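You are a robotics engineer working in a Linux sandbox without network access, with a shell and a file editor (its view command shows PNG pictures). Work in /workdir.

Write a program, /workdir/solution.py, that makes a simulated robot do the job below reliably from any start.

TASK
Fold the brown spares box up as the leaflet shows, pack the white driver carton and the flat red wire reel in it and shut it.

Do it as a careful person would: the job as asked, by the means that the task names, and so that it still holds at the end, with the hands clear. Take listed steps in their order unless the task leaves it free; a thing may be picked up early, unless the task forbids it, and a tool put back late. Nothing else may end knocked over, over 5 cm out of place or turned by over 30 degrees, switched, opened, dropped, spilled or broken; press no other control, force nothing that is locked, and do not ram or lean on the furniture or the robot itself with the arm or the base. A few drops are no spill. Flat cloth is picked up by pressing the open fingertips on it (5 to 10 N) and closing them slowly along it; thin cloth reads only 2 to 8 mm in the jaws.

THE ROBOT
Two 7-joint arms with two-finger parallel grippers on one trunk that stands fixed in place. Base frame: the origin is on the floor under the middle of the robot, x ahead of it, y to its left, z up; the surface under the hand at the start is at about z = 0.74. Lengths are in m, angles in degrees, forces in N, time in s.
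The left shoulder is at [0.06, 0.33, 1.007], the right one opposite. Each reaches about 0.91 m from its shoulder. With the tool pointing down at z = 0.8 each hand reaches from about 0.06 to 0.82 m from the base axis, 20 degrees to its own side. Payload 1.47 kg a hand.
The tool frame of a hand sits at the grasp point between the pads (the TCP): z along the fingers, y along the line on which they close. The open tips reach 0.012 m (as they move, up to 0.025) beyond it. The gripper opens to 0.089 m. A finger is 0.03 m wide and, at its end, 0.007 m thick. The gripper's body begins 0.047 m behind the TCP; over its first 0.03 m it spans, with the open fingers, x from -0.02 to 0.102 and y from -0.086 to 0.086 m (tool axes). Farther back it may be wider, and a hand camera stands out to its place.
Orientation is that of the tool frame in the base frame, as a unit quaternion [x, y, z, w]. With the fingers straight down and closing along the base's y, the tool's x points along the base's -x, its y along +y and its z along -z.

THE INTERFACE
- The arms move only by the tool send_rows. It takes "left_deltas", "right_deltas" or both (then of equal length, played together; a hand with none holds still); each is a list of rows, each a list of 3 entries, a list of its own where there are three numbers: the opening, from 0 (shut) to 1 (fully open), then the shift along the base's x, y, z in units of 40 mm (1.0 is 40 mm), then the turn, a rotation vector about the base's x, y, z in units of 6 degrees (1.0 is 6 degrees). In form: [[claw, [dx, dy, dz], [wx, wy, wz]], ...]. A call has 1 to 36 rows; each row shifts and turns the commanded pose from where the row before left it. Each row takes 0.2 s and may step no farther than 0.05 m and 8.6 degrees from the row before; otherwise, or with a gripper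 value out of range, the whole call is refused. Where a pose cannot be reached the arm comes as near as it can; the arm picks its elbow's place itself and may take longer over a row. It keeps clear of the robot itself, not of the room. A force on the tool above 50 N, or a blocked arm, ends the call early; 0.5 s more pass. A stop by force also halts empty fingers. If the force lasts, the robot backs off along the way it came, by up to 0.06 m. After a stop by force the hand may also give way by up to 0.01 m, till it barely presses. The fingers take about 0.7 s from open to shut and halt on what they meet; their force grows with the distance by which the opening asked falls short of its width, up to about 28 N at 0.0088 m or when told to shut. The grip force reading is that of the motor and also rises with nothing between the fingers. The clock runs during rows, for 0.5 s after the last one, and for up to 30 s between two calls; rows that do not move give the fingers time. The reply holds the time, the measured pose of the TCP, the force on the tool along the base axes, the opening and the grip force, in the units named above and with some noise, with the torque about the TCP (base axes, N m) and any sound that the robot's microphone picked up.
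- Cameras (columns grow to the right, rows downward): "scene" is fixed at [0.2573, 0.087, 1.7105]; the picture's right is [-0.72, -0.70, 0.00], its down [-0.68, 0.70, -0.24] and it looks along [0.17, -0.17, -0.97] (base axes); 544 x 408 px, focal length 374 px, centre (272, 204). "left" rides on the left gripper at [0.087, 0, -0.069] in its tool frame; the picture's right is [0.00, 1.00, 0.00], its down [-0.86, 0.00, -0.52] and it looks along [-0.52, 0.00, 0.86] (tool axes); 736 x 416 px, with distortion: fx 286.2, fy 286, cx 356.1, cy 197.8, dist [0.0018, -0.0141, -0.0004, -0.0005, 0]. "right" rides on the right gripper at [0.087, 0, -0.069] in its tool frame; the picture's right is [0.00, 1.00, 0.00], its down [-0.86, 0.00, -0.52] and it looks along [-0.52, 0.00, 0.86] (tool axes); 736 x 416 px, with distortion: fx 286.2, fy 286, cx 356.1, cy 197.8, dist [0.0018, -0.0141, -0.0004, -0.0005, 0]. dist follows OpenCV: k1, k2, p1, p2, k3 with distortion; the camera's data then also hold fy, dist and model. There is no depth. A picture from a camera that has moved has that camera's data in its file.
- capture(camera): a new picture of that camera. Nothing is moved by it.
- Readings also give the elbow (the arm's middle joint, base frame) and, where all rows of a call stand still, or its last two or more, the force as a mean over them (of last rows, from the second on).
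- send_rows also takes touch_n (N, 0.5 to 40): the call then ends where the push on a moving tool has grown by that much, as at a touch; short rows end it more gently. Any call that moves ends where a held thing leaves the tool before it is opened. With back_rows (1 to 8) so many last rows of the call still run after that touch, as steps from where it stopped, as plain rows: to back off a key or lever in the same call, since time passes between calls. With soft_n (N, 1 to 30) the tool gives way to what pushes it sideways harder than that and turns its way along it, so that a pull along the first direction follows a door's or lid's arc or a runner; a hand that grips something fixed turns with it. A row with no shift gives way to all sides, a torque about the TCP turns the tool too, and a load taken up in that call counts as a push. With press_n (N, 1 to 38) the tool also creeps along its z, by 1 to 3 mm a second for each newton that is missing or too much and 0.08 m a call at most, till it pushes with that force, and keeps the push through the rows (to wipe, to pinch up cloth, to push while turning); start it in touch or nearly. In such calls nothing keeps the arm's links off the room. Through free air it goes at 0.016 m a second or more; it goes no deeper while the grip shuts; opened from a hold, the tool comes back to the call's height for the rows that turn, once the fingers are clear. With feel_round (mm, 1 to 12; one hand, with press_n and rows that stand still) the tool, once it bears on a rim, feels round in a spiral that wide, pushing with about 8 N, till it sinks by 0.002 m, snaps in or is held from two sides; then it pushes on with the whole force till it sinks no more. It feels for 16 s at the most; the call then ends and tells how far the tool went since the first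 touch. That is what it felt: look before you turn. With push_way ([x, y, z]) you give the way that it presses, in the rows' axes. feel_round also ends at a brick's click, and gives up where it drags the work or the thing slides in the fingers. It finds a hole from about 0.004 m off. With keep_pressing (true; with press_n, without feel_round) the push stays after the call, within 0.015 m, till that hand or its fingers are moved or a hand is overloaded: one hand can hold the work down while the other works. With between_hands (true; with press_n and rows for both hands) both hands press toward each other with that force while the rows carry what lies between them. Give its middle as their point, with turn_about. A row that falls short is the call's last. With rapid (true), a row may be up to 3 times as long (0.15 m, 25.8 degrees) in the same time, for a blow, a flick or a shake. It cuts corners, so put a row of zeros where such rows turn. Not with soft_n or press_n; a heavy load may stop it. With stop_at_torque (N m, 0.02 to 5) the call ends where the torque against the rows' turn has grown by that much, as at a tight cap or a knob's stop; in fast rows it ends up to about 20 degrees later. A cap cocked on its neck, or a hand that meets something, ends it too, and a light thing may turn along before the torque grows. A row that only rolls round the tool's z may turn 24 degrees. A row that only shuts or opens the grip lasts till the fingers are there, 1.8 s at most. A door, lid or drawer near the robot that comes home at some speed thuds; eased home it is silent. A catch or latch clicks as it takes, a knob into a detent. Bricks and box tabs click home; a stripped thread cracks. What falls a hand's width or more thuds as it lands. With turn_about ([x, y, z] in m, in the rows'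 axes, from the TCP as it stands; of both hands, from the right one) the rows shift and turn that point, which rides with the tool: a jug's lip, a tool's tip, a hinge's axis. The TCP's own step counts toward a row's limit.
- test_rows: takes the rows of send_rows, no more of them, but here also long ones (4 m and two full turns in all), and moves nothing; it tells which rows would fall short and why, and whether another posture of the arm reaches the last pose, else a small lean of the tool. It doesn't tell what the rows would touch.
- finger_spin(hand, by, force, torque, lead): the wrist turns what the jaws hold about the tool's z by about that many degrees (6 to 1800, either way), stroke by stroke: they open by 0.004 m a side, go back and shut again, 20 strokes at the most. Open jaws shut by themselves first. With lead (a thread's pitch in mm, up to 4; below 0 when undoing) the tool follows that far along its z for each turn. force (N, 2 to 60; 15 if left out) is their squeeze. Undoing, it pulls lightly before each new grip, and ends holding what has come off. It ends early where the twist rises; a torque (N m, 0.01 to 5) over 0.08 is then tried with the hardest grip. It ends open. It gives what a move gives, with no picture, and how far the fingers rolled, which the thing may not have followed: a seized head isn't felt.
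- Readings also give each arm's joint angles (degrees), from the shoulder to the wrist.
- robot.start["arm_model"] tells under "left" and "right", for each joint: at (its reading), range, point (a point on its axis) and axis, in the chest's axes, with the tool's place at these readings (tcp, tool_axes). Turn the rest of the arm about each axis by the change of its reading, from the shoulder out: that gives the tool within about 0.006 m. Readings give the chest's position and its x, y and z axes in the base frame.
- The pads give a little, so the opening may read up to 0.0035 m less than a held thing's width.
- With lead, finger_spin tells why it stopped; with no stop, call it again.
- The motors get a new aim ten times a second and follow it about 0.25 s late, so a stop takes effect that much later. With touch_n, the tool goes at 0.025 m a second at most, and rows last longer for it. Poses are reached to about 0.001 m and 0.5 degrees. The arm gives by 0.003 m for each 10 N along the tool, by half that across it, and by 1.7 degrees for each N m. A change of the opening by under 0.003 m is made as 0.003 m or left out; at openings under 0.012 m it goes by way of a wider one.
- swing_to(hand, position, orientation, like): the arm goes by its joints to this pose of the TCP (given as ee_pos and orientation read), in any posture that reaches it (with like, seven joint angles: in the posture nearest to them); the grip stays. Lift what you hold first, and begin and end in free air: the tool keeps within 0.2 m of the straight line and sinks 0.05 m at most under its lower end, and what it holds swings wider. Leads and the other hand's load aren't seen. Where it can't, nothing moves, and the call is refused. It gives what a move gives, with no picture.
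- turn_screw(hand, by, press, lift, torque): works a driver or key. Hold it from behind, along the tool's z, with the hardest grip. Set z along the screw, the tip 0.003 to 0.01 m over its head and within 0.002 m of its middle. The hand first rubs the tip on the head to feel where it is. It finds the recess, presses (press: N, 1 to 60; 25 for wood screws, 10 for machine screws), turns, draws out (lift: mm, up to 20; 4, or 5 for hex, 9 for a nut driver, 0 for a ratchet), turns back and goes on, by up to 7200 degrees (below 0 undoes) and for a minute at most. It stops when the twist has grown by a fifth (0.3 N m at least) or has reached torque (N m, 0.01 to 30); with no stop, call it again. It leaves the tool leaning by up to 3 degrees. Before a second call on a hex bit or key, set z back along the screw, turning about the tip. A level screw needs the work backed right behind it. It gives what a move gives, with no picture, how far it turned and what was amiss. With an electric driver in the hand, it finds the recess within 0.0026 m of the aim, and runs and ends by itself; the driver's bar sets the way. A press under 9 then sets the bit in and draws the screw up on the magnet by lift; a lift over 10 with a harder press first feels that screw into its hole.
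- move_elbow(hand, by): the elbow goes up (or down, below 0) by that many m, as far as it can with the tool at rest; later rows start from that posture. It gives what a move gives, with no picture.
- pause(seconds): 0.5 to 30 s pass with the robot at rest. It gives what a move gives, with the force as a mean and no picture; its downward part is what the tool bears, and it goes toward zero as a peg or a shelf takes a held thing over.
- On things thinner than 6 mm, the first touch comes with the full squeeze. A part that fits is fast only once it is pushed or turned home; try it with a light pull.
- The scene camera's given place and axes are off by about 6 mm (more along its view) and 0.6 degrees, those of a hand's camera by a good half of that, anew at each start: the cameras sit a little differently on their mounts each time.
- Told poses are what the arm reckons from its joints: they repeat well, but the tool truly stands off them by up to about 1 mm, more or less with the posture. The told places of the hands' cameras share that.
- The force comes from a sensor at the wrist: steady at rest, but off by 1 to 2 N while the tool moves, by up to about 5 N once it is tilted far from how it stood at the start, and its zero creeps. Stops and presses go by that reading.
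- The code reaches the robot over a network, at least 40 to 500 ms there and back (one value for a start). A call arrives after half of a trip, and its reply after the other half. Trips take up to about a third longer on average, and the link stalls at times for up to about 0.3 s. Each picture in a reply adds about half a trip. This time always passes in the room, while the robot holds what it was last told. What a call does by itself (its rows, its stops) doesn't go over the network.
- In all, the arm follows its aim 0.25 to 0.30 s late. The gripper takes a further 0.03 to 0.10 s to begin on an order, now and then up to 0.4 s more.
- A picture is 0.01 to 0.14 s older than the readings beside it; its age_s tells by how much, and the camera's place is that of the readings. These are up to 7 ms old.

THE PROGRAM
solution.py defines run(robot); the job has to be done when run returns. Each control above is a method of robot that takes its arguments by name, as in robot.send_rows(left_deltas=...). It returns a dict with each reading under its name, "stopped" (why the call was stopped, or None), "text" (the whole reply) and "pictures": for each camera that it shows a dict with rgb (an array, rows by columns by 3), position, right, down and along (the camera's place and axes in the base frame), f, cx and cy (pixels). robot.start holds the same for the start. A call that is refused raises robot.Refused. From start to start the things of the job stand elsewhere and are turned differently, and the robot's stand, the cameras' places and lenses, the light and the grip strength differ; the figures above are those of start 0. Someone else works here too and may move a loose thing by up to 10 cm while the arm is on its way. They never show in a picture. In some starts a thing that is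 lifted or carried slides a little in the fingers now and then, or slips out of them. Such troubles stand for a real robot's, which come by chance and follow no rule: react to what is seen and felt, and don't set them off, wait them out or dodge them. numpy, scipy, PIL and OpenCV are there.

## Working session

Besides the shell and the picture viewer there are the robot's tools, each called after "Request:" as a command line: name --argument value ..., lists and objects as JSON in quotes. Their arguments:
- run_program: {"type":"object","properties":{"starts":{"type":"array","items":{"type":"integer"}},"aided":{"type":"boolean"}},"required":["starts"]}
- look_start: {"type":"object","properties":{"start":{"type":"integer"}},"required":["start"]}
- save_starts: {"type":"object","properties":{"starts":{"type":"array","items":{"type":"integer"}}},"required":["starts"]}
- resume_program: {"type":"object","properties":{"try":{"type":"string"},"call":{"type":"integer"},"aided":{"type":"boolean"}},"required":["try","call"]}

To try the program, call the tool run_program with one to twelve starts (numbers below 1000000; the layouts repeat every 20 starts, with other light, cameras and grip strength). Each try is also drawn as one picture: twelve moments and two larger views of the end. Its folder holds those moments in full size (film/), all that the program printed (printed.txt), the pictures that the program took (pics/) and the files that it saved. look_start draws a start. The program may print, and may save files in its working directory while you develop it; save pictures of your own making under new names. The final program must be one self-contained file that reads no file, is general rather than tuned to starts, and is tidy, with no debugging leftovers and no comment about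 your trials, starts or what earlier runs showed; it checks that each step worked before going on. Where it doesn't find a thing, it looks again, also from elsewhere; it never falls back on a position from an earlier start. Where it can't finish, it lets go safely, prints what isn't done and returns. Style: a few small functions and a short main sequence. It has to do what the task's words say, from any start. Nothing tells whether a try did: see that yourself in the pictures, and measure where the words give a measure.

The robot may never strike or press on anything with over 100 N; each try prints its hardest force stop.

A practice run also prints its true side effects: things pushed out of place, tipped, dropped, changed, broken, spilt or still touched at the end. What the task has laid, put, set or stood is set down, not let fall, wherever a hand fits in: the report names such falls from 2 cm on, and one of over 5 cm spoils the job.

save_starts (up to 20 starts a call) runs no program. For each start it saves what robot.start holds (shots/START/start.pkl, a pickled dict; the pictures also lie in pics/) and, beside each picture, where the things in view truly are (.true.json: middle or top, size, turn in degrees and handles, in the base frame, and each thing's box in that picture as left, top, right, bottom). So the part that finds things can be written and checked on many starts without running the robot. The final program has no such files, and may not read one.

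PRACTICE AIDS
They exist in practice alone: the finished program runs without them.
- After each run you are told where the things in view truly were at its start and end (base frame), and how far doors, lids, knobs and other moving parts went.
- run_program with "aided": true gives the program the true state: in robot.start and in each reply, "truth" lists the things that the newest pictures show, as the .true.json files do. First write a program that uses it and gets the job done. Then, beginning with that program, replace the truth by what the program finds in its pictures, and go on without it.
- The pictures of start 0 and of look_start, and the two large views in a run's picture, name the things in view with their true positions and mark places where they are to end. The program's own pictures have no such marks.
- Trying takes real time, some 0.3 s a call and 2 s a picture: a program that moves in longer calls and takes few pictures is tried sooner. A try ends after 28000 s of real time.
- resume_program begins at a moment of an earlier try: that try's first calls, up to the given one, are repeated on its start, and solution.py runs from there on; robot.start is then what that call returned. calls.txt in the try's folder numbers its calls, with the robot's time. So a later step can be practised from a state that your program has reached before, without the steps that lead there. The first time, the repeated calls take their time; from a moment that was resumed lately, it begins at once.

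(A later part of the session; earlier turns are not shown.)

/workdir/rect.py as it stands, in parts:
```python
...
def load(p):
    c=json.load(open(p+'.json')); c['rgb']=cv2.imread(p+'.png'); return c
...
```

```bash
cd /workdir; ls; ls dev; cat dev/lib.py; cat dev/p.py
```

```text
__pycache__
dev
film
fitk.py
geo.py
kin.py
last
mk
mont
pics
rect.py
runs
shots
solution.py
start0
tmp
e1.py
e10.py
e11.py
e12.py
e13.py
e14.py
e15.py
e16.py
e17.py
e18.py
e19.py
e2.py
e20.py
e21.py
e3.py
e4.py
e5.py
e6.py
e7.py
e8.py
e9.py
lib.py
p.py
import numpy as np, cv2, json
from scipy.spatial.transform import Rotation as Rot, Slerp
np.set_printoptions(precision=1, suppress=True, linewidth=200)
A = lambda *x: np.array(x, float)
def unit(v): v = np.array(v, float); return v/np.linalg.norm(v)
def tool(z, x):
    z = unit(z); x = unit(np.array(x, float)-np.dot(x, z)*z)
    return Rot.from_matrix(np.c_[x, np.cross(z, x), z])
def rot(axis, deg): return Rot.from_rotvec(unit(axis)*deg, degrees=True)
def reach(gap):
    s = (gap/2-9)/55
    return 12+55*np.sqrt(1-s*s)-42.04
AB = {'right side':'Sn','left side':'Sf','right back ear':'Enb','left back ear':'Efb','right front ear':'Enf','left front ear':'Eff','front wall':'FW','wall top':'WT','inner wall':'IW','back wall':'BW','lid':'LID','right lid wing':'Wn','left lid wing':'Wf','lid flap':'FL'}
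class Bot:
    """poses in mm, in frame self.F=(origin, Rot)"""
    def __init__(s, robot):
        s.r = robot; s.st = robot.start; s.o = A(0,0,0); s.F = Rot.identity(); s.truth = {}
        s.gap = {h: min(89, s.st[h+'_opening']*1000) for h in ('left','right')}
        s.take(s.st); s.cmd = {}; s.hold = set()
        for h in ('left','right'): s.sync(h)
    def sync(s, h):
        p = A(*s.st[h+'_ee_pos'])*1000; R = Rot.from_quat(s.st[h+'_orientation'])
        f = R.inv().apply(s.st.get(h+'_mean force', s.st[h+'_ft_force']))
        if np.linalg.norm(f) > 2: p = p-R.apply(f*[0.15,0.15,0.33])
        s.cmd[h] = (p, R)
    def aim(s, h):
        return s.F.inv().apply(s.cmd[h][0]-s.o), s.F.inv()*s.cmd[h][1]
    def take(s, r):
        if 'left_ee_pos' in r: s.st = r
        if r.get('pictures'):
            for t in r.get('truth', []): s.truth[t['name'].replace('brown spares box','').strip() or 'box'] = t
        return r
    def boxframe(s):
        b = s.truth['box']; s.o = A(*b['centre'][:2], 0.74)*1000; s.F = rot([0,0,1], b['yaw']-180)
    def pose(s, h):
        return s.F.inv().apply(A(*s.st[h+'_ee_pos'])*1000-s.o), s.F.inv()*Rot.from_quat(s.st[h+'_orientation'])
    def force(s, h):
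        return s.F.inv().apply(s.st.get(h+'_mean force', s.st[h+'_ft_force']))
    def show(s, tag='', hands=('left','right')):
        out = f"[{s.st['time_s']:.1f}] {tag}"
        for h in hands:
            p, R = s.pose(h); g = s.st[h+'_opening']*1000
            out += f" | {h[0]} tip{p+R.apply([0,0,reach(g)])} F{s.force(h)} g{g:.1f} q{[round(q) for q in s.st[h+'_joint angles']]}".replace(', ',',')
        if s.st.get('stopped'): out += ' STOP '+str(s.st['stopped'])[15:75]
        for l in s.st['text'].split('\n'):
            if 'sound' in l or 'hear' in l or 'short' in l: out += ' <<'+l
        print(out)
    def rows(s, h, pts, step, turn, counts=None):
        p, R = s.aim(h); g = s.gap[h]; out = []; ns = []
        for i, (q, Q, g1) in enumerate(pts):
            g1 = g if g1 is None else g1; Q = R if Q is None else Q; q = p if q is None else np.array(q, float)
            d = s.F.apply(q-p); w = s.F.apply((Q*R.inv()).as_rotvec(degrees=True))
            n = counts[i] if counts else int(max(np.ceil(np.linalg.norm(d)/step), np.ceil(np.linalg.norm(w)/turn), 1))
            ns.append(n)
            for k in range(n): out.append([float(np.clip((g+(g1-g)*(k+1)/n)/88.7,0,1)), (d/n/40).tolist(), (w/n/6).tolist()])
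            p, R, g = q, Q, g1
        return out, ns, g
    def go(s, left=None, right=None, step=35, turn=8, still=0, tag='', **kw):
        paths = {h: v for h, v in (('left', left), ('right', right)) if v}
        counts = None
        if len(paths) == 2:
            counts = np.max([s.rows(h, v, step, turn)[1] for h, v in paths.items()], 0).tolist()
        R = {}
        for h, v in paths.items():
            R[h], _, s.gap[h] = s.rows(h, v, step, turn, counts)
            R[h] += [[R[h][-1][0], [0,0,0], [0,0,0]]]*still
        n = len(R[h])
        for o in s.hold:
            if o not in R and not ('press_n' in kw or 'soft_n' in kw): R[o] = [[min(1, s.gap[o]/88.7), [0,0,0], [0,0,0]]]*n
        for i in range(0, n, 36):
            s.take(s.r.send_rows(**{h+'_deltas': v[i:i+36] for h, v in R.items()}, **kw))
            for h, v in R.items():
                p, Q = s.cmd[h]
                for r in v[i:i+36]: p = p+A(*r[1])*40; Q = Rot.from_rotvec(A(*r[2])*6, degrees=True)*Q
                s.cmd[h] = (p, Q)
                if h in paths and (s.st['stopped'] or 'press_n' in kw or 'soft_n' in kw or 'short' in s.st['text'] or (i+36 >= n and np.linalg.norm(s.force(h)) < 1.2)): s.sync(h)
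            if s.st['stopped']: break
        if tag or 'short' in s.st['text'] or (s.st['stopped'] and 'touch_n' not in kw): s.show(tag, sorted(R))
        return s.st
    def swing(s, h, p, R, like=None):
        m = 1 if h == 'left' else -1; w = s.F.apply(p-250*R.apply([0,0,1]))+s.o-[60,330*m,0]; x = (s.F*R).apply([1,0,0])
        az = np.degrees(np.arctan2(-m*w[1], w[0])); r = np.hypot(*w[:2])
        j7 = (np.degrees(np.arctan2(m*x[1], x[0]))+az+180) % 360-180
        kw = {'like': like or [az, float(np.interp(r,[200,700],[-45,60])), 0, float(np.interp(r,[200,700],[165,40])), 0, 70, j7]}
        s.take(s.r.swing_to(hand=h, position=((s.F.apply(p)+s.o)/1000).tolist(), orientation=(s.F*R).as_quat().tolist(), **kw))
        s.sync(h); s.show('swing', [h])
    def snap(s, cam, name=None):
        r = s.take(s.r.capture(camera=cam))
        ts = {t['name'].replace('brown spares box','').strip() or 'box': t for t in r.get('truth', [])}
        if ts:
            print('   SEE', ' '.join(f"{AB.get(k,k)}={v['now']}" for k, v in sorted(ts.items()) if 'now' in v and abs(v['now']) > 1.4), [(v['centre'], v['yaw'], v['tilt']) for k, v in ts.items() if k == 'box'])
        return r['pictures'][cam]
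def tipat(p, R, gap=0, off=(0,0,0)):
    """waypoint that puts the point between the fingertips (+off, tool axes) at p"""
    return (np.array(p, float)-R.apply(A(*off)+[0,0,reach(gap)]), R, gap)

def Z(u, v, deg):
    """tool z when the hand leans by deg towards (u, v)"""
    d = unit([u, v, 0]); t = np.radians(deg)
    return -d*np.sin(t)-A(0,0,1)*np.cos(t)
def fin(): print(' '*2500)
def press(b, h, R, p, n=25, side=(0,0), gap=0):
    """hold down by position, with the sideways force set"""
    b.hold.discard(h)
    b.go(**{h: [tipat([p[0],p[1],p[2]+12], R, gap)]})
    b.go(**{h: [tipat([p[0],p[1],p[2]-8], R, gap)]}, step=2, touch_n=4)
    for i in range(3):
        e = b.force(h)-A(*side, n)
        b.go(**{h: [(b.aim(h)[0]+e*[0.15,0.15,0.33], None, None)]}, step=3, still=2)
    b.hold.add(h)
DOWN = A(0,0,-1)
def up(b, h, dz=60, d=(0,0)):
    p = b.pose(h)[0]; b.go(**{h: [(p+[0,0,12], None, None), (p+[*d,dz], None, None)]})
def hold(b, h, R, p, n=35, way=None):
    b.go(**{h: [tipat([p[0],p[1],100], R)]}); b.go(**{h: [tipat([p[0],p[1],16], R)]})
    b.go(**{h: [tipat([p[0],p[1],-2], R)]}, step=2, touch_n=4)
    b.go(**{h: [(None,None,None)]}, still=8, press_n=n, keep_pressing=True, push_way=b.F.apply(unit(way if way is not None else [0,0,-1])).tolist(), tag='hold')
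def pry(b, h, e, n, r, H, top, sign=-1):
    n = unit([*n,0]); e = A(*e,0); R = tool([0,0,-1], sign*n); off = (-15*sign,0,0)
    b.go(**{h: [tipat(e+n*6+[0,0,80], R, 0, off), tipat(e+n*6+[0,0,8], R, 0, off)]})
    b.go(**{h: [tipat(e+n*6+[0,0,-6], R, 0, off)]}, step=2, touch_n=4)
    way = b.F.apply(-n).tolist()
    b.go(**{h: [(None,None,None)]}, still=10, press_n=H, push_way=way, tag='bite')
    p0 = b.aim(h)[0]; q = b.pose(h)[0]
    th = np.radians(np.linspace(0, top, 1+int(r*np.radians(top)/3))[1:])
    b.go(**{h: [(p0-n*r*(1-np.cos(t))+[0,0,r*np.sin(t)], None, None) for t in th]}, press_n=H, push_way=way, tag='lift')
    b.snap(h)
    b.go(**{h: [(q+n*8+[0,0,r*np.sin(th[-1])*0.8], None, None)]}, step=10)
    b.snap(h)
def fold(b, h, hinge, n, L, a0, a1, wait=0, sign=-1, lap=11, push=0):
    n = unit([*n,0]); c = A(*hinge,1.5); R = tool([0,0,-1], sign*n); off = (-15*sign,0,0)
    def at(a):
        t = np.radians(a); s, k = np.sin(t), np.cos(t)
        if a < 90: return tipat(c+n*(L*k+1.5*s-2*k)+[0,0,max(2, L*s-lap-12*k)], R, 0, off)
        return tipat(c+n*((L-lap)*k+1.5*s)+[0,0,(L-lap)*s-1.5*k], R, 0, off)
    b.go(**{h: [tipat(c+n*(L+7)+[0,0,3], R, 0, off)]})
    b.go(**{h: [at(a) for a in np.linspace(a0, a1, int((a1-a0)/8)+1)]}, step=8, still=3, tag='folded')
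    if push:
        t = np.radians(a1); way = b.F.apply(-n*np.sin(t)+[0,0,np.cos(t)]).tolist()
        b.go(**{h: [(None,None,None)]}, still=10, press_n=push, push_way=way, tag='push')
    if wait: b.take(b.r.pause(seconds=wait))
    b.snap(h)
    b.go(**{h: [at(a) for a in np.arange(a1-15, 89, -15)]+[tipat(c+n*30+[0,0,L-lap], R, 0, off), tipat(c+n*30+[0,0,100], R, 0, off)]}, step=15, still=3, tag='free')
    b.snap(h)
def ear(b, h, su, sv, x, a1=162, z=14, r=38, wait=0):
    R = tool(Z(su,0,6), x); c = A(su*93, sv*73, z)
    def at(a):
        t = np.radians(a); d = A(-su*np.sin(t), sv*np.cos(t), 0); n = A(-su*np.cos(t), -sv*np.sin(t), 0)
        m = abs(R.inv().apply(n)); s = max(15*m[0]+6*m[1], 8*m[0]+13*m[1])
        return c+r*d-n*(1.5+s)
    p = at(0)+[su*22,0,0]
    b.go(**{h: [tipat([*p[:2],100], R)]}); b.go(**{h: [tipat(p, R)]})
    b.go(**{h: [tipat(at(a), R) for a in np.linspace(0, a1, 15)]}, step=12, still=3, tag='ear')
    if wait: b.take(b.r.pause(seconds=wait))
    b.snap(h)
    b.go(**{h: [tipat(at(a), R) for a in np.arange(a1-20, 60, -20)]+[tipat(at(65)+[0,0,90], R)]}, step=20, still=3, tag='free')
    b.snap(h)

def turn(b, h, p, xs, z=DOWN):
    p0 = b.aim(h)[0]; p1 = tipat(p, tool(z, [*xs[-1],0]))[0]
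    b.go(**{h: [(p0+(p1-p0)*(i+1)/len(xs), tool(z, [*x,0]), None) for i, x in enumerate(xs)]})

def nudge(b, h, su, v, x):
    R = tool(DOWN, x); n = A(su,0,0); m = abs(R.inv().apply(n)); s = max(15*m[0]+6*m[1], 8*m[0]+13*m[1])
    P = lambda d, z: tipat([su*(93+s+d), v, z], R)
    b.go(**{h: [P(20,100), P(20,35), P(-1,35), P(-1,35), P(-1,35), P(12,35), P(12,100)]}, step=25, tag='nudge'); b.snap(h)
```

```bash
cd /workdir; for f in e14 e15 e16 e17 e18 e19 e20 e21; do echo "#### $f"; cat dev/$f.py; done; cat mk last mont
```

```text
#### e14
def run(robot):
    b = Bot(robot); b.boxframe()
    RL = tool(Z(0,1,30), [1,0,0])
    b.swing('left', *tipat([0,60,130], RL)[:2])
    b.swing('right', *tipat([-170,-20,120], tool([0,0,-1],[1,0,0]))[:2])
    hold(b, 'left', RL, [0,40], 35, [-0.3,0,-1])
    pry(b, 'right', (-146.5,-10), (-1,0), 55, 14, 50)
    fold(b, 'right', (-91.5,-10), (-1,0), 55, 20, 138, 20, push=9)
    up(b, 'left', 100, (0,60))
    b.snap('right'); b.boxframe()
    R = tool(DOWN, [0,1,0])
    b.go(right=[tipat([-95,-10,100], R, 50)]); b.go(right=[tipat([-95,-10,15], R, 50)])
    b.go(right=[tipat([-91.5,-10,15], R, 0)], still=4, tag='pinch')
    b.o = A(425,-120,740); b.F = Rot.identity()
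    b.go(right=[tipat([-91.5,-10,15], R, 0)], step=10, turn=3, still=2)
    b.go(right=[(None,None,50)], still=3); up(b, 'right', 90)
    b.snap('right'); b.boxframe()
    b.go(right=[tipat([100,-60,110], tool(DOWN,[-1,0,0]))])
    hold(b, 'left', RL, [-20,45], 35)
    pry(b, 'right', (146.5,-20), (1,0), 55, 14, 45)
    b.boxframe()
    fold(b, 'right', (91.5,-20), (1,0), 55, 20, 138, 20, push=9)
    ear(b, 'right', 1, -1, [-1,0,0])
    turn(b, 'right', [-100,-130,110], [(0,1),(1,0)])
    ear(b, 'right', -1, -1, [1,0,0])
    up(b, 'left', 110, (0,100))
    hold(b, 'right', tool(Z(0,-1,30), [1,0,0]), [0,-20], 30)
    b.snap('left'); b.boxframe()
    ear(b, 'left', 1, 1, [1,1,0]); nudge(b, 'left', 1, 55, [1,1,0])
    ear(b, 'left', -1, 1, [1,1,0]); nudge(b, 'left', -1, 55, [1,1,0])
    h = 'left'
    pry(b, h, (0,190.5), (0,1), 55, 12, 55, sign=1)
    fold(b, h, (0,134), (0,1), 55, 20, 125, 0, sign=1)
    R = tool(DOWN, [1,0,0])
    b.go(left=[tipat([0,150,110], R, 70)]); b.go(left=[tipat([0,150,25], R, 70)])
    b.go(left=[tipat([0,134,25], R, 0)], step=4, still=4, tag='pinch')
    b.go(left=[tipat([0,80+54*np.cos(t),25+50*np.sin(t)], R, 0) for t in np.radians(np.linspace(0,75,11)[1:])], step=8, still=2, tag='raised'); b.snap(h)
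    p = b.pose(h)[0]
    b.go(left=[(p+[0,25,0], R, 80)], step=5, still=2); up(b, h, 50); b.snap(h)
    fin()
#### e15
def run(robot):
    b = Bot(robot); b.snap('left'); b.boxframe(); h = 'left'
    def F2(v, z, lean, g, gg=None):
        w = tipat([0,v,z], tool(Z(0,1,lean), [1,0,0]), g, (0,-g/2,0))
        return (w[0], w[1], g if gg is None else gg)
    b.go(left=[F2(79,13,0,28), F2(79,10,0,25)], step=2, still=2, tag='a'); b.snap(h)
    b.go(left=[F2(79,9,0,21,0)], step=2, still=4, tag='shut'); b.snap(h); print(b.st['left_gripper_force'])
    b.go(left=[F2(79,9,5,17,0)], step=2, turn=2, still=3, tag='roll'); b.snap(h)
    b.go(left=[F2(79,9,10,14,0)], step=2, turn=2, still=3, tag='roll'); b.snap(h)
    b.go(left=[F2(79,9,10,10,0)], step=2, turn=2, still=3, tag='push'); b.snap(h)
    b.go(left=[F2(79,9,0,10,0)], step=2, turn=2, still=3, tag='back'); b.snap(h)
    b.go(left=[(None,None,24)], still=3); b.snap(h)
    fin()
#### e16
def run(robot):
    b = Bot(robot); b.snap('left'); b.boxframe(); h = 'right'
    R = tool(DOWN, [1,0,0])
    b.go(left=[tipat([0,73,20], R, 24)]); b.go(left=[tipat([0,73,20], R, 10)[:2]+(0,)], still=4, tag='pinch')
    up(b, h, 130, (0,-120))
    b.o = A(425,-50,740); b.F = Rot.identity()
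    b.go(left=[tipat([0,73,20], R, 10)[:2]+(0,)], step=10, turn=3, still=2); b.snap('left')
    turn(b, h, [0,-330,100], [(1,1),(0,1)])
    b.snap(h)
    pry(b, h, (0,-321), (0,-1), 46, 12, 55)
    fold(b, h, (0,-275), (0,-1), 46, 20, 120, 0)
    b.go(right=[tipat([0,-285,100], R, 60)]); b.go(right=[tipat([0,-285,18], R, 60)])
    b.go(right=[tipat([0,-275,18], R, 0)], step=4, still=4, tag='pinch')
    at = lambda a, r=198: tipat([0,-76.5-r*np.cos(np.radians(a)),18+r*np.sin(np.radians(a))], R, 0)
    for a in (30,60,90):
        b.go(right=[at(t) for t in np.arange(a-24,a+1,6)], still=2, tag=f'up{a}'); b.snap(h)
    b.snap('scene')
    b.go(right=[at(t) for t in np.arange(84,-1,-6)], still=2, tag='down'); b.snap(h)
    b.go(left=[(None,None,30)], still=3); b.snap('left'); up(b, 'left', 100); b.snap('left')
    hold(b, 'left', tool(Z(0,1,20), [1,0,0]), [0,-165], 35)
    b.go(right=[(None,None,60)], still=3); up(b, h, 90); b.snap(h); b.snap('scene')
    fin()
#### e17
def run(robot):
    b = Bot(robot); b.snap('right'); b.boxframe(); h = 'right'
    b.go(right=[tipat([-160,-225,110], tool(DOWN,[1,0,0]))])
    pry(b, h, (-134.5,-222), (-1,0), 47.5, 12, 50)
    fold(b, h, (-87,-222), (-1,0), 47.5, 20, 158, 0)
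    turn(b, h, [0,-290,130], [(1,1),(0,1)])
    turn(b, h, [160,-225,110], [(-1,1),(-1,0)])
    pry(b, h, (134.5,-222), (1,0), 47.5, 12, 50)
    fold(b, h, (87,-222), (1,0), 47.5, 20, 158, 0)
    b.snap('scene')
    fin()
#### e18
def pack(b, name, w, u, long):
    t = b.truth[name]; c = b.F.inv().apply(A(*t['centre'])*1000-b.o); a = np.radians((t['yaw']+90) % 180-90) if long else 0
    R = tool(DOWN, [np.cos(a), np.sin(a), 0]); R0 = tool(DOWN, [1,0,0]); print(t)
    T = lambda p, R, g: tipat(p, R, w)[:2]+(g,)
    b.go(left=[T([*c[:2],110], R, 80)]); b.snap('left'); b.go(left=[T([*c[:2],3], R, 80)])
    b.go(left=[(None,None,w-10)], still=3, tag='grip')
    b.go(left=[T([*c[:2],110], R, w-10), T([u,0,110], R0, w-10)]); b.snap('left')
    b.go(left=[T([u,0,14], R0, w-10)])
    b.go(left=[T([u,0,0], R0, w-10)], step=2, touch_n=4, tag='down')
    b.go(left=[(None,None,w+14)], still=3); up(b, 'left', 110); b.snap('left')
def run(robot):
    b = Bot(robot); b.snap('scene'); b.snap('right'); b.boxframe(); h = 'right'; b.F = Rot.identity()
    R = tool(DOWN, [1,0,0])
    turn(b, h, [0,-290,130], [(-1,1),(0,1)])
    turn(b, h, [0,-295,110], [(1,1),(1,0)])
    b.go(right=[tipat([0,-295,100], R, 60)]); b.go(right=[tipat([0,-295,18], R, 60)])
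    b.go(right=[tipat([0,-275,18], R, 0)], step=4, still=4, tag='pinch')
    up(b, 'left', 120, (0,40))
    b.go(left=[tipat([0,73,110], R, 50)]); b.go(left=[tipat([0,73,22], R, 50)])
    b.go(left=[tipat([0,73,22], R, 10)[:2]+(0,)], still=4, tag='pinch'); b.snap('left')
    def at(a):
        Q = tool(Z(0,1,a/3), [1,0,0])
        return tipat(A(0,-76.5-198*np.cos(np.radians(a)),1.5+198*np.sin(np.radians(a)))-Q.apply([0,0,16.5]), Q, 0)
    b.go(right=[at(t) for t in np.arange(6,97,6)], still=2, tag='up'); b.snap(h); b.snap('scene')
    b.go(right=[at(t) for t in np.arange(90,47,-6)], still=2, tag='back'); b.snap(h)
    b.go(right=[(None,None,50)], still=3); up(b, h, 70, (0,-20)); b.snap(h); b.snap('scene')
    b.go(right=[tipat([0,-300,260], R, 60)])
    b.go(left=[(None,None,40)], still=3); up(b, 'left', 100); b.snap('left')
    pack(b, 'white driver carton', 52, -35, True)
    pack(b, 'flat red wire reel', 52, 42, False)
    b.snap('scene')
    fin()
#### e19
cs = lambda a: A(0, np.cos(np.radians(a)), np.sin(np.radians(a)))
H = A(0,-76.5,56.5)
Lc = lambda p, lean: tipat(p, tool(Z(0,1,lean), [0,1,0]), 0, (-15,0,0))
F1 = lambda p, lean, g=60, o=0: tipat(p, tool(Z(0,-1,lean), [1,0,0]), g, (0,-g/2-o,0))
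def onlid(a, x=55, lam=30):
    return F1(H+x*cs(a)+cs(a+90)*(1.5+max(0, 6*np.sin(np.radians(a-lam)))), lam)
def run(robot):
    b = Bot(robot); b.snap('scene'); b.snap('left'); b.boxframe(); b.F = Rot.identity()
    turn(b, 'left', [0,130,130], [(1,1),(0,1)])
    b.go(left=[Lc([0,100,100],30), Lc([0,100,35],30), Lc([0,78.5,35],30)], step=20, tag='stop')
    b.go(right=[F1([0,-300,200],10), F1([0,-300,80],10)])
    edge = lambda a: A(0,-76.5,1.5)+198*cs(180-a)+2*cs(270-a)
    pts = [F1(edge(a)+[0,0,-8], 10+a/3.5, 60, 6) for a in np.arange(28,92,7)]
    b.go(right=pts, step=15, still=2, tag='90'); b.snap('scene')
    for a, x in ((75,135),(72,110),(72,80),(70,55),(55,55),(45,55),(35,55),(25,55)):
        b.go(right=[onlid(a,x,35)], step=5, still=2, tag=f'a{a} {x}', touch_n=12); b.snap('scene')
        if b.st['stopped']: break
    fin()
#### e20
cs = lambda a: A(0, np.cos(np.radians(a)), np.sin(np.radians(a)))
H = A(0,-76.5,56.5)
Lc = lambda p, lean: tipat(p, tool(Z(0,1,lean), [0,1,0]), 0, (-15,0,0))
F1 = lambda p, lean, g=60, o=0: tipat(p, tool(Z(0,-1,lean), [1,0,0]), g, (0,-g/2-o,0))
def run(robot):
    b = Bot(robot); b.snap('scene'); b.boxframe(); b.F = Rot.identity(); b.gap['right'] = 60
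    b.go(left=[Lc([0,115,45],30), Lc([0,115,92],10)], step=20, tag='out'); b.snap('scene')
    G = H+143.5*cs(26)
    b.go(left=[Lc(G+46*cs(d)+[0,0,-10], 10) for d in np.arange(-21,-70,-8)]+[Lc([0,62,66],10)], step=6, still=2, tag='tuck'); b.snap('scene'); b.snap('left')
    p = b.aim('right')[0]; z0 = 55*np.sin(np.radians(26))
    for a in (20,15):
        b.go(right=[(p+[0,0,52*np.sin(np.radians(a))-z0],None,None)], left=[Lc([0,62+(26-a)/4,66],10)], step=2, still=2, tag=f'a{a}'); b.snap('scene')
    b.go(left=[Lc([0,100,80],10), Lc([0,120,120],10)], step=10); b.snap('scene')
    for a in (5,0,-2):
        b.go(right=[(p+[0,0,50*np.sin(np.radians(a))-z0],None,None)], step=2, still=2, tag=f'a{a}'); b.snap('scene')
    up(b, 'right', 80, (0,-50)); b.snap('scene'); b.take(b.r.pause(seconds=20)); b.snap('scene'); b.snap('left'); b.snap('right')
    fin()
#### e21
import re
def run(robot):
    b = Bot(robot); b.o = A(0,0,740); h = 'right'
    def test(pts, tag):
        rows = b.rows(h, pts, 10, 6)[0]
        n = len(rows)
        rows = b.rows(h, pts, 10, 6, [3]*(len(pts)-1)+[36-3*(len(pts)-1)])[0]
        r = robot.test_rows(right_deltas=rows); print(tag, r['text'][:330].replace('\n',' '))
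    R = tool(DOWN,[1,0,0])
    b.swing(h, *tipat([340,-250,120], R)[:2])
    for y in (-130,-180,-230,-280,-330):
        test([tipat([330,y,5],R), tipat([165,y,5],R)], f'y{y}')
    R6 = tool(Z(-1,0,6),[1,0,0])
    for y in (-230,-280):
        test([tipat([330,y,14],R6), tipat([165,y,14],R6)], f'lean y{y}')
    b.go(right=[tipat([300,-270,30],R)]); b.go(right=[tipat([225,-270,12],R)], step=8, tag='in'); b.snap('scene')
    b.go(right=[tipat([300,-270,60],R)], step=8, tag='out')
    b.go(right=[tipat([400,-270,130],R)])
    turn(b, h, [450,-200,130], [(1,1),(0,1),(-1,1),(-1,0)]); b.show('far',[h])
    R = tool(DOWN,[-1,0,0])
    test([tipat([550,-200,5],R), tipat([550,-530,5],R)], 'far')
    fin()
#!/bin/bash
cd /workdir; cat dev/lib.py $(for f in "$@"; do echo dev/$f.py; done) > solution.py; python3 -m py_compile solution.py
#!/bin/bash
cd /workdir; d=$(ls -d runs/* | sort -V | tail -1); echo $d; grep -v -e '^#LOG' -e '^ *$' $d/printed.txt | cut -c1-${2:-210} | tail -${1:-60}
#!/usr/bin/env python3
import sys,glob,cv2,numpy as np,re
run=sorted(glob.glob('/workdir/runs/'+(sys.argv[1] if sys.argv[1]!='l' else '')+'*'))[-1]
allp=sorted(glob.glob(f'{run}/pics/*.png'))
fs=[allp[int(a)] if a[0]=='-' else sorted(glob.glob(f'{run}/pics/{int(a):03d}_*.png'))[0] if a.isdigit() else glob.glob(f'{run}/{a}*')[0] for a in sys.argv[2:]]
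ims=[cv2.resize(cv2.imread(f),(736,416)) for f in fs]
for im,f in zip(ims,fs): cv2.putText(im,f.split('/')[-1],(5,20),0,0.6,(0,255,255),2)
if len(ims)%2 and len(ims)>1: ims.append(ims[0]*0)
cv2.imwrite('/workdir/tmp/m.png',np.vstack([np.hstack(ims[i:i+2]) for i in range(0,len(ims),2)]))
```

```bash
cd /workdir; cat rect.py; cat kin.py; cat tmp/lay.py; ls shots/0 shots/0/pics; cat shots/0/pics/000_scene.true.json | head -c 3000; ls runs; ls runs/034 runs/034/pics
```

```text
import json,numpy as np,cv2
def load(p):
    c=json.load(open(p+'.json')); c['rgb']=cv2.imread(p+'.png'); return c
def project(c,P):
    Q=(P-np.array(c['position']))@np.array([c['right'],c['down'],c['along']]).T
    x,y=Q[...,0]/Q[...,2],Q[...,1]/Q[...,2]
    if 'dist' in c:
        k1,k2,p1,p2,k3=c['dist']; r=x*x+y*y; g=1+k1*r+k2*r*r+k3*r**3
        x,y=x*g+2*p1*x*y+p2*(r+2*x*x),y*g+p1*(r+2*y*y)+2*p2*x*y
    return np.stack([c['f']*x+c['cx'],c.get('fy',c['f'])*y+c['cy']],-1)
if __name__=='__main__':
    a=np.radians(-11.1); c0=np.array([0.463,-0.128])
    s=3
    vv=np.arange(220,-360,-1/s); uu=np.arange(170,-170,-1/s)
    V,U=np.meshgrid(vv,uu)
    P=np.stack([c0[0]+(U*np.cos(a)-V*np.sin(a))/1000,c0[1]+(U*np.sin(a)+V*np.cos(a))/1000,0*U+0.743],-1)
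    for i in (20,22,25):
        c=load(f'runs/002_start0/pics/{i:03d}_right')
        m=project(c,P).astype(np.float32)-0.5
        im=cv2.remap(c['rgb'],m[...,0],m[...,1],cv2.INTER_CUBIC)
        for v in range(200,-360,-20):
            x=int((220-v)*s); 
            cv2.putText(im,str(v),(x-12,15),0,0.4,(255,0,0),1)
            for u in range(160,-170,-20):
                y=int((170-u)*s); cv2.circle(im,(x,y),1,(255,0,0),-1)
        for u in range(160,-170,-20):
            y=int((170-u)*s);cv2.putText(im,str(u),(0,y+4),0,0.4,(255,0,0),1)
        cv2.imwrite(f'tmp/r{i}.png',im)
import numpy as np, pickle
from scipy.spatial.transform import Rotation as Rot
S0=pickle.load(open('/workdir/shots/0/start.pkl','rb'))
def fk(h,q,S=S0):
    m=S['arm_model'][h]; P=np.array(m['point'])+S['chest position']; X=np.array(m['axis']); X/=np.linalg.norm(X,axis=1)[:,None]
    tcp=np.array(m['tcp'])+S['chest position']; R=Rot.from_matrix(np.array(m['tool_axes']).T)
    P=np.vstack([P,tcp])
    for i in range(7):
        r=Rot.from_rotvec(X[i]*np.radians(q[i]-m['at'][i]))
        P[i+1:]=r.apply(P[i+1:]-P[i])+P[i]; X[i+1:]=r.apply(X[i+1:]) if i<6 else X[i+1:]; R=r*R
    return P,X,R
def jac(h,q,at=None):
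    P,X,R=fk(h,q); at=P[7] if at is None else at
    return np.vstack([np.cross(X,at-P[:7]).T,X.T])
if __name__=='__main__':
    np.set_printoptions(precision=3,suppress=True,linewidth=200)
    for h in ('left','right'):
        P,X,R=fk(h,np.zeros(7)); print(h); print(np.c_[P[:7],X],P[7]); print(R.as_matrix())
import json,glob,numpy as np
for s in range(20):
    T={}
    for f in glob.glob(f'shots/{s}/pics/*.true.json'):
        t=json.load(open(f))
        for x in (t if isinstance(t,list) else t.get('things',t)): T[x['name']]=x
    b=T['brown spares box']; c=np.array(b['centre'][:2])*1000; a=np.radians((b['yaw']-180+180)%360-180)
    F=np.array([[np.cos(a),np.sin(a)],[-np.sin(a),np.cos(a)]])
    o=f"{s:2d} box {c.round()} yaw {np.degrees(a):4.0f} "
    for n,k in (('box leaflet','leaf'),('white driver carton','cart'),('flat red wire reel','reel')):
        if n in T:
            p=np.array(T[n]['centre'][:2])*1000
            o+=f"| {k} {p.round()} uv{(F@(p-c)).round()} y{T[n]['yaw']:.0f} " if k!='leaf' else f"| {k} {p.round()} y{T[n]['yaw']+90:.0f} "
        else: o+=f'| {k} ? '
    print(o)
    print('      ',[(n,[round(v*1000) for v in x.get('centre',[0,0])[:2]]) for n,x in T.items() if 'spares' not in n and n not in('box leaflet','white driver carton','flat red wire reel')])
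shots/0:
pics
start.pkl

shots/0/pics:
000_left.json
000_left.png
000_left.true.json
000_right.json
000_right.png
000_right.true.json
000_scene.json
000_scene.png
000_scene.true.json
{"time_s": 0.0, "things": [{"name": "brown spares box", "centre": [0.463, -0.128, 0.741], "size": [0.183, 0.153, 0.003], "yaw": 169.0, "tilt": 0, "foot_top_z": [0.74, 0.743], "box": [232, 145, 317, 229]}, {"name": "white driver carton", "centre": [0.403, 0.142, 0.748], "size": [0.08, 0.052, 0.016], "yaw": -105.0, "tilt": 0, "foot_top_z": [0.74, 0.756], "box": [197, 257, 234, 290]}, {"name": "brown spares box inside", "top": [0.462, -0.13, 0.743], "size": [0.156, 0.116], "yaw": 169.0}, {"name": "flat red wire reel", "centre": [0.507, 0.115, 0.748], "size": [0.052, 0.052, 0.016], "yaw": -106.0, "tilt": 0, "foot_top_z": [0.74, 0.756], "box": [185, 227, 206, 248]}, {"name": "blue workshop t-shirt", "centre": [0.628, 0.308, 0.784], "corners": [[0.543, 0.409, 0.742], [0.565, 0.232, 0.801], [0.718, 0.237, 0.743], [0.692, 0.455, 0.747]], "top_z": 0.884, "own_corners": [[0.722, 0.316, 0.744], [0.618, 0.289, 0.742], [0.708, 0.437, 0.752], [0.697, 0.248, 0.741]], "lies_open": 0.12, "neck": [0.517, 0.34, 0.744], "box": [89, 211, 140, 305]}, {"name": "brown spares box inner wall", "centre": [0.495, 0.034, 0.741], "handles": [[0.498, 0.053, 0.741]], "moves": "turns", "axis": [0.98, -0.19, 0.0], "pivot": [0.489, 0.008, 0.741], "now": -0.0, "shut_open": [90.0, 0.0], "box": [197, 188, 249, 252]}, {"name": "brown spares box wall top", "centre": [0.489, 0.005, 0.741], "moves": "turns", "axis": [0.98, -0.19, 0.0], "pivot": [0.488, 0.001, 0.741], "now": -0.0, "shut_open": [90.0, 0.0], "box": [213, 187, 251, 241]}, {"name": "brown spares box back wall", "centre": [0.443, -0.23, 0.741], "moves": "turns", "axis": [-0.98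, 0.19, 0.0], "pivot": [0.448, -0.203, 0.741], "now": -0.0, "shut_open": [90.0, 0.0], "box": [278, 135, 333, 197]}, {"name": "brown spares box right back ear", "centre": [0.326, -0.206, 0.741], "handles": [[0.326, -0.229, 0.741]], "moves": "turns", "axis": [-0.98, 0.19, 0.0], "pivot": [0.331, -0.177, 0.741], "now": 0.0, "shut_open": [90.0, 0.0], "box": [316, 188, 343, 214]}, {"name": "brown spares box lid", "centre": [0.423, -0.327, 0.741], "moves": "turns", "axis": [-0.98, 0.19, 0.0], "pivot": [0.437, -0.257, 0.741], "now": 0.0, "shut_open": [90.0, 0.0], "box": [296, 121, 374, 185]}, {"name": "brown spares box front wall", "centre": [0.483, -0.026, 0.741], "moves": "turns", "axis": [0.98, -0.19, 0.0], "pivot": [0.478, -0.053, 0.741], "now": -0.0, "shut_open": [90.0, 0.0], "box": [214, 175, 269, 242]}, {"name": "brown spares box right lid wing", "centre": [0.317, -0.31, 0.741], "handles": [[0.297, -0.319, 0.741]], "moves": "turns", "axis": [0.19, 0.98, 0.0], "pivot": [0.338, -0.311, 0.741], "now": 0.0, "shut_open": [90.0, 0.0], "box": [334, 159, 377, 189]}, {"name": "brown spares box right front ear", "centre": [0.366, -0.004, 0.741], "handles": [[0.374, 0.017, 0.741]], "moves": "turns", "axis": [0.98, -0.19, 0.0], "pivot": [0.359, -0.033, 0.741], "now": -0.0, "shut_open": [90.0, 0.0], "box": [252, 230, 281, 255]}, {"name": "brown spares box right side", 002_start0
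003_start0
004_start0
005_start0
006_start0
007_start0
008_start0
009_start0
010_start0
011_start0
012_start0
013_start0
014_start0
015_start0
016_start0
017_start0
018_start0
019_start0
020_start0
021_start0
022_start0
023_start0
024_start0
025_start0
026_start0
027_start0
028_start0
029_start0
030_start0
031_start0
032_start0
033_start0
034_start0
035_start5ls: cannot access 'runs/034': No such file or directory
ls: cannot access 'runs/034/pics': No such file or directory
```

View /workdir/start0/pics/000_scene.png

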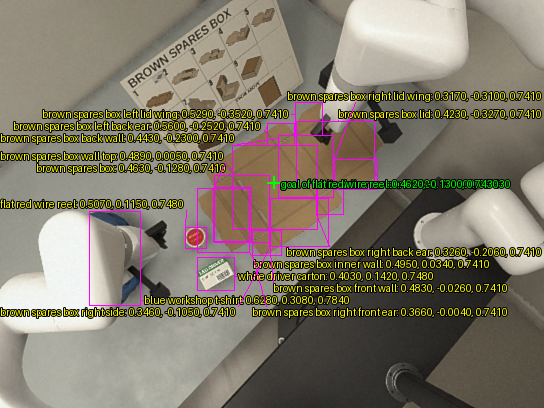

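```bash
cd /workdir; python3 tmp/lay.py | cut -c1-200; python3 - <<'E'
import pickle,cv2,numpy as np
ims=[]
for s in range(20):
    S=pickle.load(open(f'shots/{s}/start.pkl','rb'))
    im=S['pictures']['scene']['rgb'][:,:,::-1].copy(); cv2.putText(im,str(s),(5,30),0,1,(0,255,255),2); ims.append(cv2.resize(im,(400,300)))
cv2.imwrite('tmp/m.png',np.vstack([np.hstack(ims[i:i+5]) for i in range(0,20,5)]))
print({k:(v if k!='rgb' else v.shape) for k,v in S['pictures']['scene'].items()})
print(S.keys())
E
```

```text
 0 box [ 463. -128.] yaw  -11 | leaf ? | cart [403. 142.] uv[-110.  254.] y-105 | reel [507. 115.] uv[ -3. 247.] y-106 
       [('blue workshop t-shirt', [628, 308])]
 1 box [ 452. -155.] yaw   -5 | leaf ? | cart [385. 108.] uv[-90. 256.] y44 | reel [510.  82.] uv[ 37. 241.] y-85 
       [('blue workshop t-shirt', [628, 308])]
 2 box [ 468. -173.] yaw   -6 | leaf ? | cart [354. 113.] uv[-143.  273.] y61 | reel [468. 126.] uv[-31. 297.] y-73 
       [('blue workshop t-shirt', [628, 358])]
 3 box [ 410. -131.] yaw    1 | leaf ? | cart [314. 166.] uv[-91. 299.] y118 | reel [443. 146.] uv[ 38. 276.] y-95 
       [('blue workshop t-shirt', [578, 358])]
 4 box [ 458. -166.] yaw    8 | leaf [ 724. -130.] y15 | cart [400. 123.] uv[-17. 294.] y112 | reel [503.  99.] uv[ 81. 256.] y-79 
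       []
 5 box [ 400. -166.] yaw    3 | leaf ? | cart [301.  95.] uv[-85. 266.] y130 | reel [426. 161.] uv[ 43. 325.] y-89 
       [('blue workshop t-shirt', [578, 358])]
 6 box [ 413. -108.] yaw  -20 | leaf ? | cart [335. 160.] uv[-165.  225.] y133 | reel [447. 158.] uv[-59. 262.] y-82 
       []
 7 box [ 408. -169.] yaw  -16 | leaf [ 675. -111.] y3 | cart [329. 162.] uv[-167.  296.] y166 | reel [417. 160.] uv[-82. 319.] y-88 
       [('blue workshop t-shirt', [578, 358])]
 8 box [ 418. -163.] yaw   12 | leaf [ 679. -114.] y10 | cart [311. 187.] uv[-32. 365.] y74 | reel [412. 136.] uv[ 56. 294.] y-71 
       []
 9 box [ 452. -196.] yaw    6 | leaf ? | cart [394. 100.] uv[-27. 300.] y-145 | reel [510.  74.] uv[ 86. 262.] y-86 
       []
10 box [415. -68.] yaw   -3 | leaf [682. -64.] y-10 | cart [332. 226.] uv[-98. 289.] y-3 | reel [435. 183.] uv[  7. 252.] y-95 
       []
11 box [ 402. -114.] yaw  -25 | leaf [ 669. -181.] y-6 | cart [301. 177.] uv[-215.  221.] y-15 | reel [415. 142.] uv[-96. 238.] y-90 
       [('blue workshop t-shirt', [578, 358])]
12 box [456. -31.] yaw   -7 | leaf [740. -61.] y-4 | cart [394. 244.] uv[-95. 265.] y-33 | reel [518. 226.] uv[ 30. 263.] y-86 
       [('blue workshop t-shirt', [628, 407])]
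13 box [ 410. -175.] yaw  -13 | leaf ? | cart [315. 125.] uv[-160.  271.] y111 | reel [452. 123.] uv[-26. 300.] y-112 
       []
14 box [ 413. -205.] yaw  -18 | leaf ? | cart [363. 183.] uv[-167.  354.] y-96 | reel [469. 170.] uv[-63. 374.] y-57 
       []
15 box [404. -36.] yaw   -2 | leaf [680. -31.] y-5 | cart [330. 243.] uv[-84. 276.] y-169 | reel [469. 222.] uv[ 56. 260.] y-81 
       []
16 box [ 401. -145.] yaw    1 | leaf [ 666. -143.] y4 | cart [335. 154.] uv[-61. 300.] y113 | reel [421. 117.] uv[ 25. 262.] y-83 
       [('blue workshop t-shirt', [578, 358])]
17 box [ 452. -237.] yaw  -11 | leaf [ 712. -221.] y2 | cart [363.  65.] uv[-145.  279.] y68 | reel [462. 123.] uv[-59. 355.] y-73 
       []
18 box [ 410. -123.] yaw   11 | leaf [681.  11.] y5 | cart [347. 224.] uv[  4. 353.] y172 | reel [437. 189.] uv[ 86. 301.] y-99 
       []
19 box [ 534. -297.] yaw   25 | leaf ? | cart [414.  83.] uv[ 52. 395.] y142 | reel [543.  41.] uv[151. 303.] y-101 
       []
{'position': array([ 0.2312, -0.0573,  1.8089]), 'right': array([-0.4346, -0.9006,  0.    ]), 'down': array([-0.8768,  0.4231, -0.2284]), 'along': array([ 0.2057, -0.0993, -0.9736]), 'f': 437.6, 'cx': 272.0, 'cy': 204.0, 'age_s': 0.031, 'rgb': (408, 544, 3)}
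dict_keys(['stopped', 'text', 'time_s', 'left_ee_pos', 'left_orientation', 'left_ft_force', 'left_ft_torque', 'left_opening', 'left_gripper_force', 'left_joint angles', 'left_elbow', 'right_ee_pos', 'right_orientation', 'right_ft_force', 'right_ft_torque', 'right_opening', 'right_gripper_force', 'right_joint angles', 'right_elbow', 'chest position', 'chest axes', 'pictures', 'arm_model'])
```

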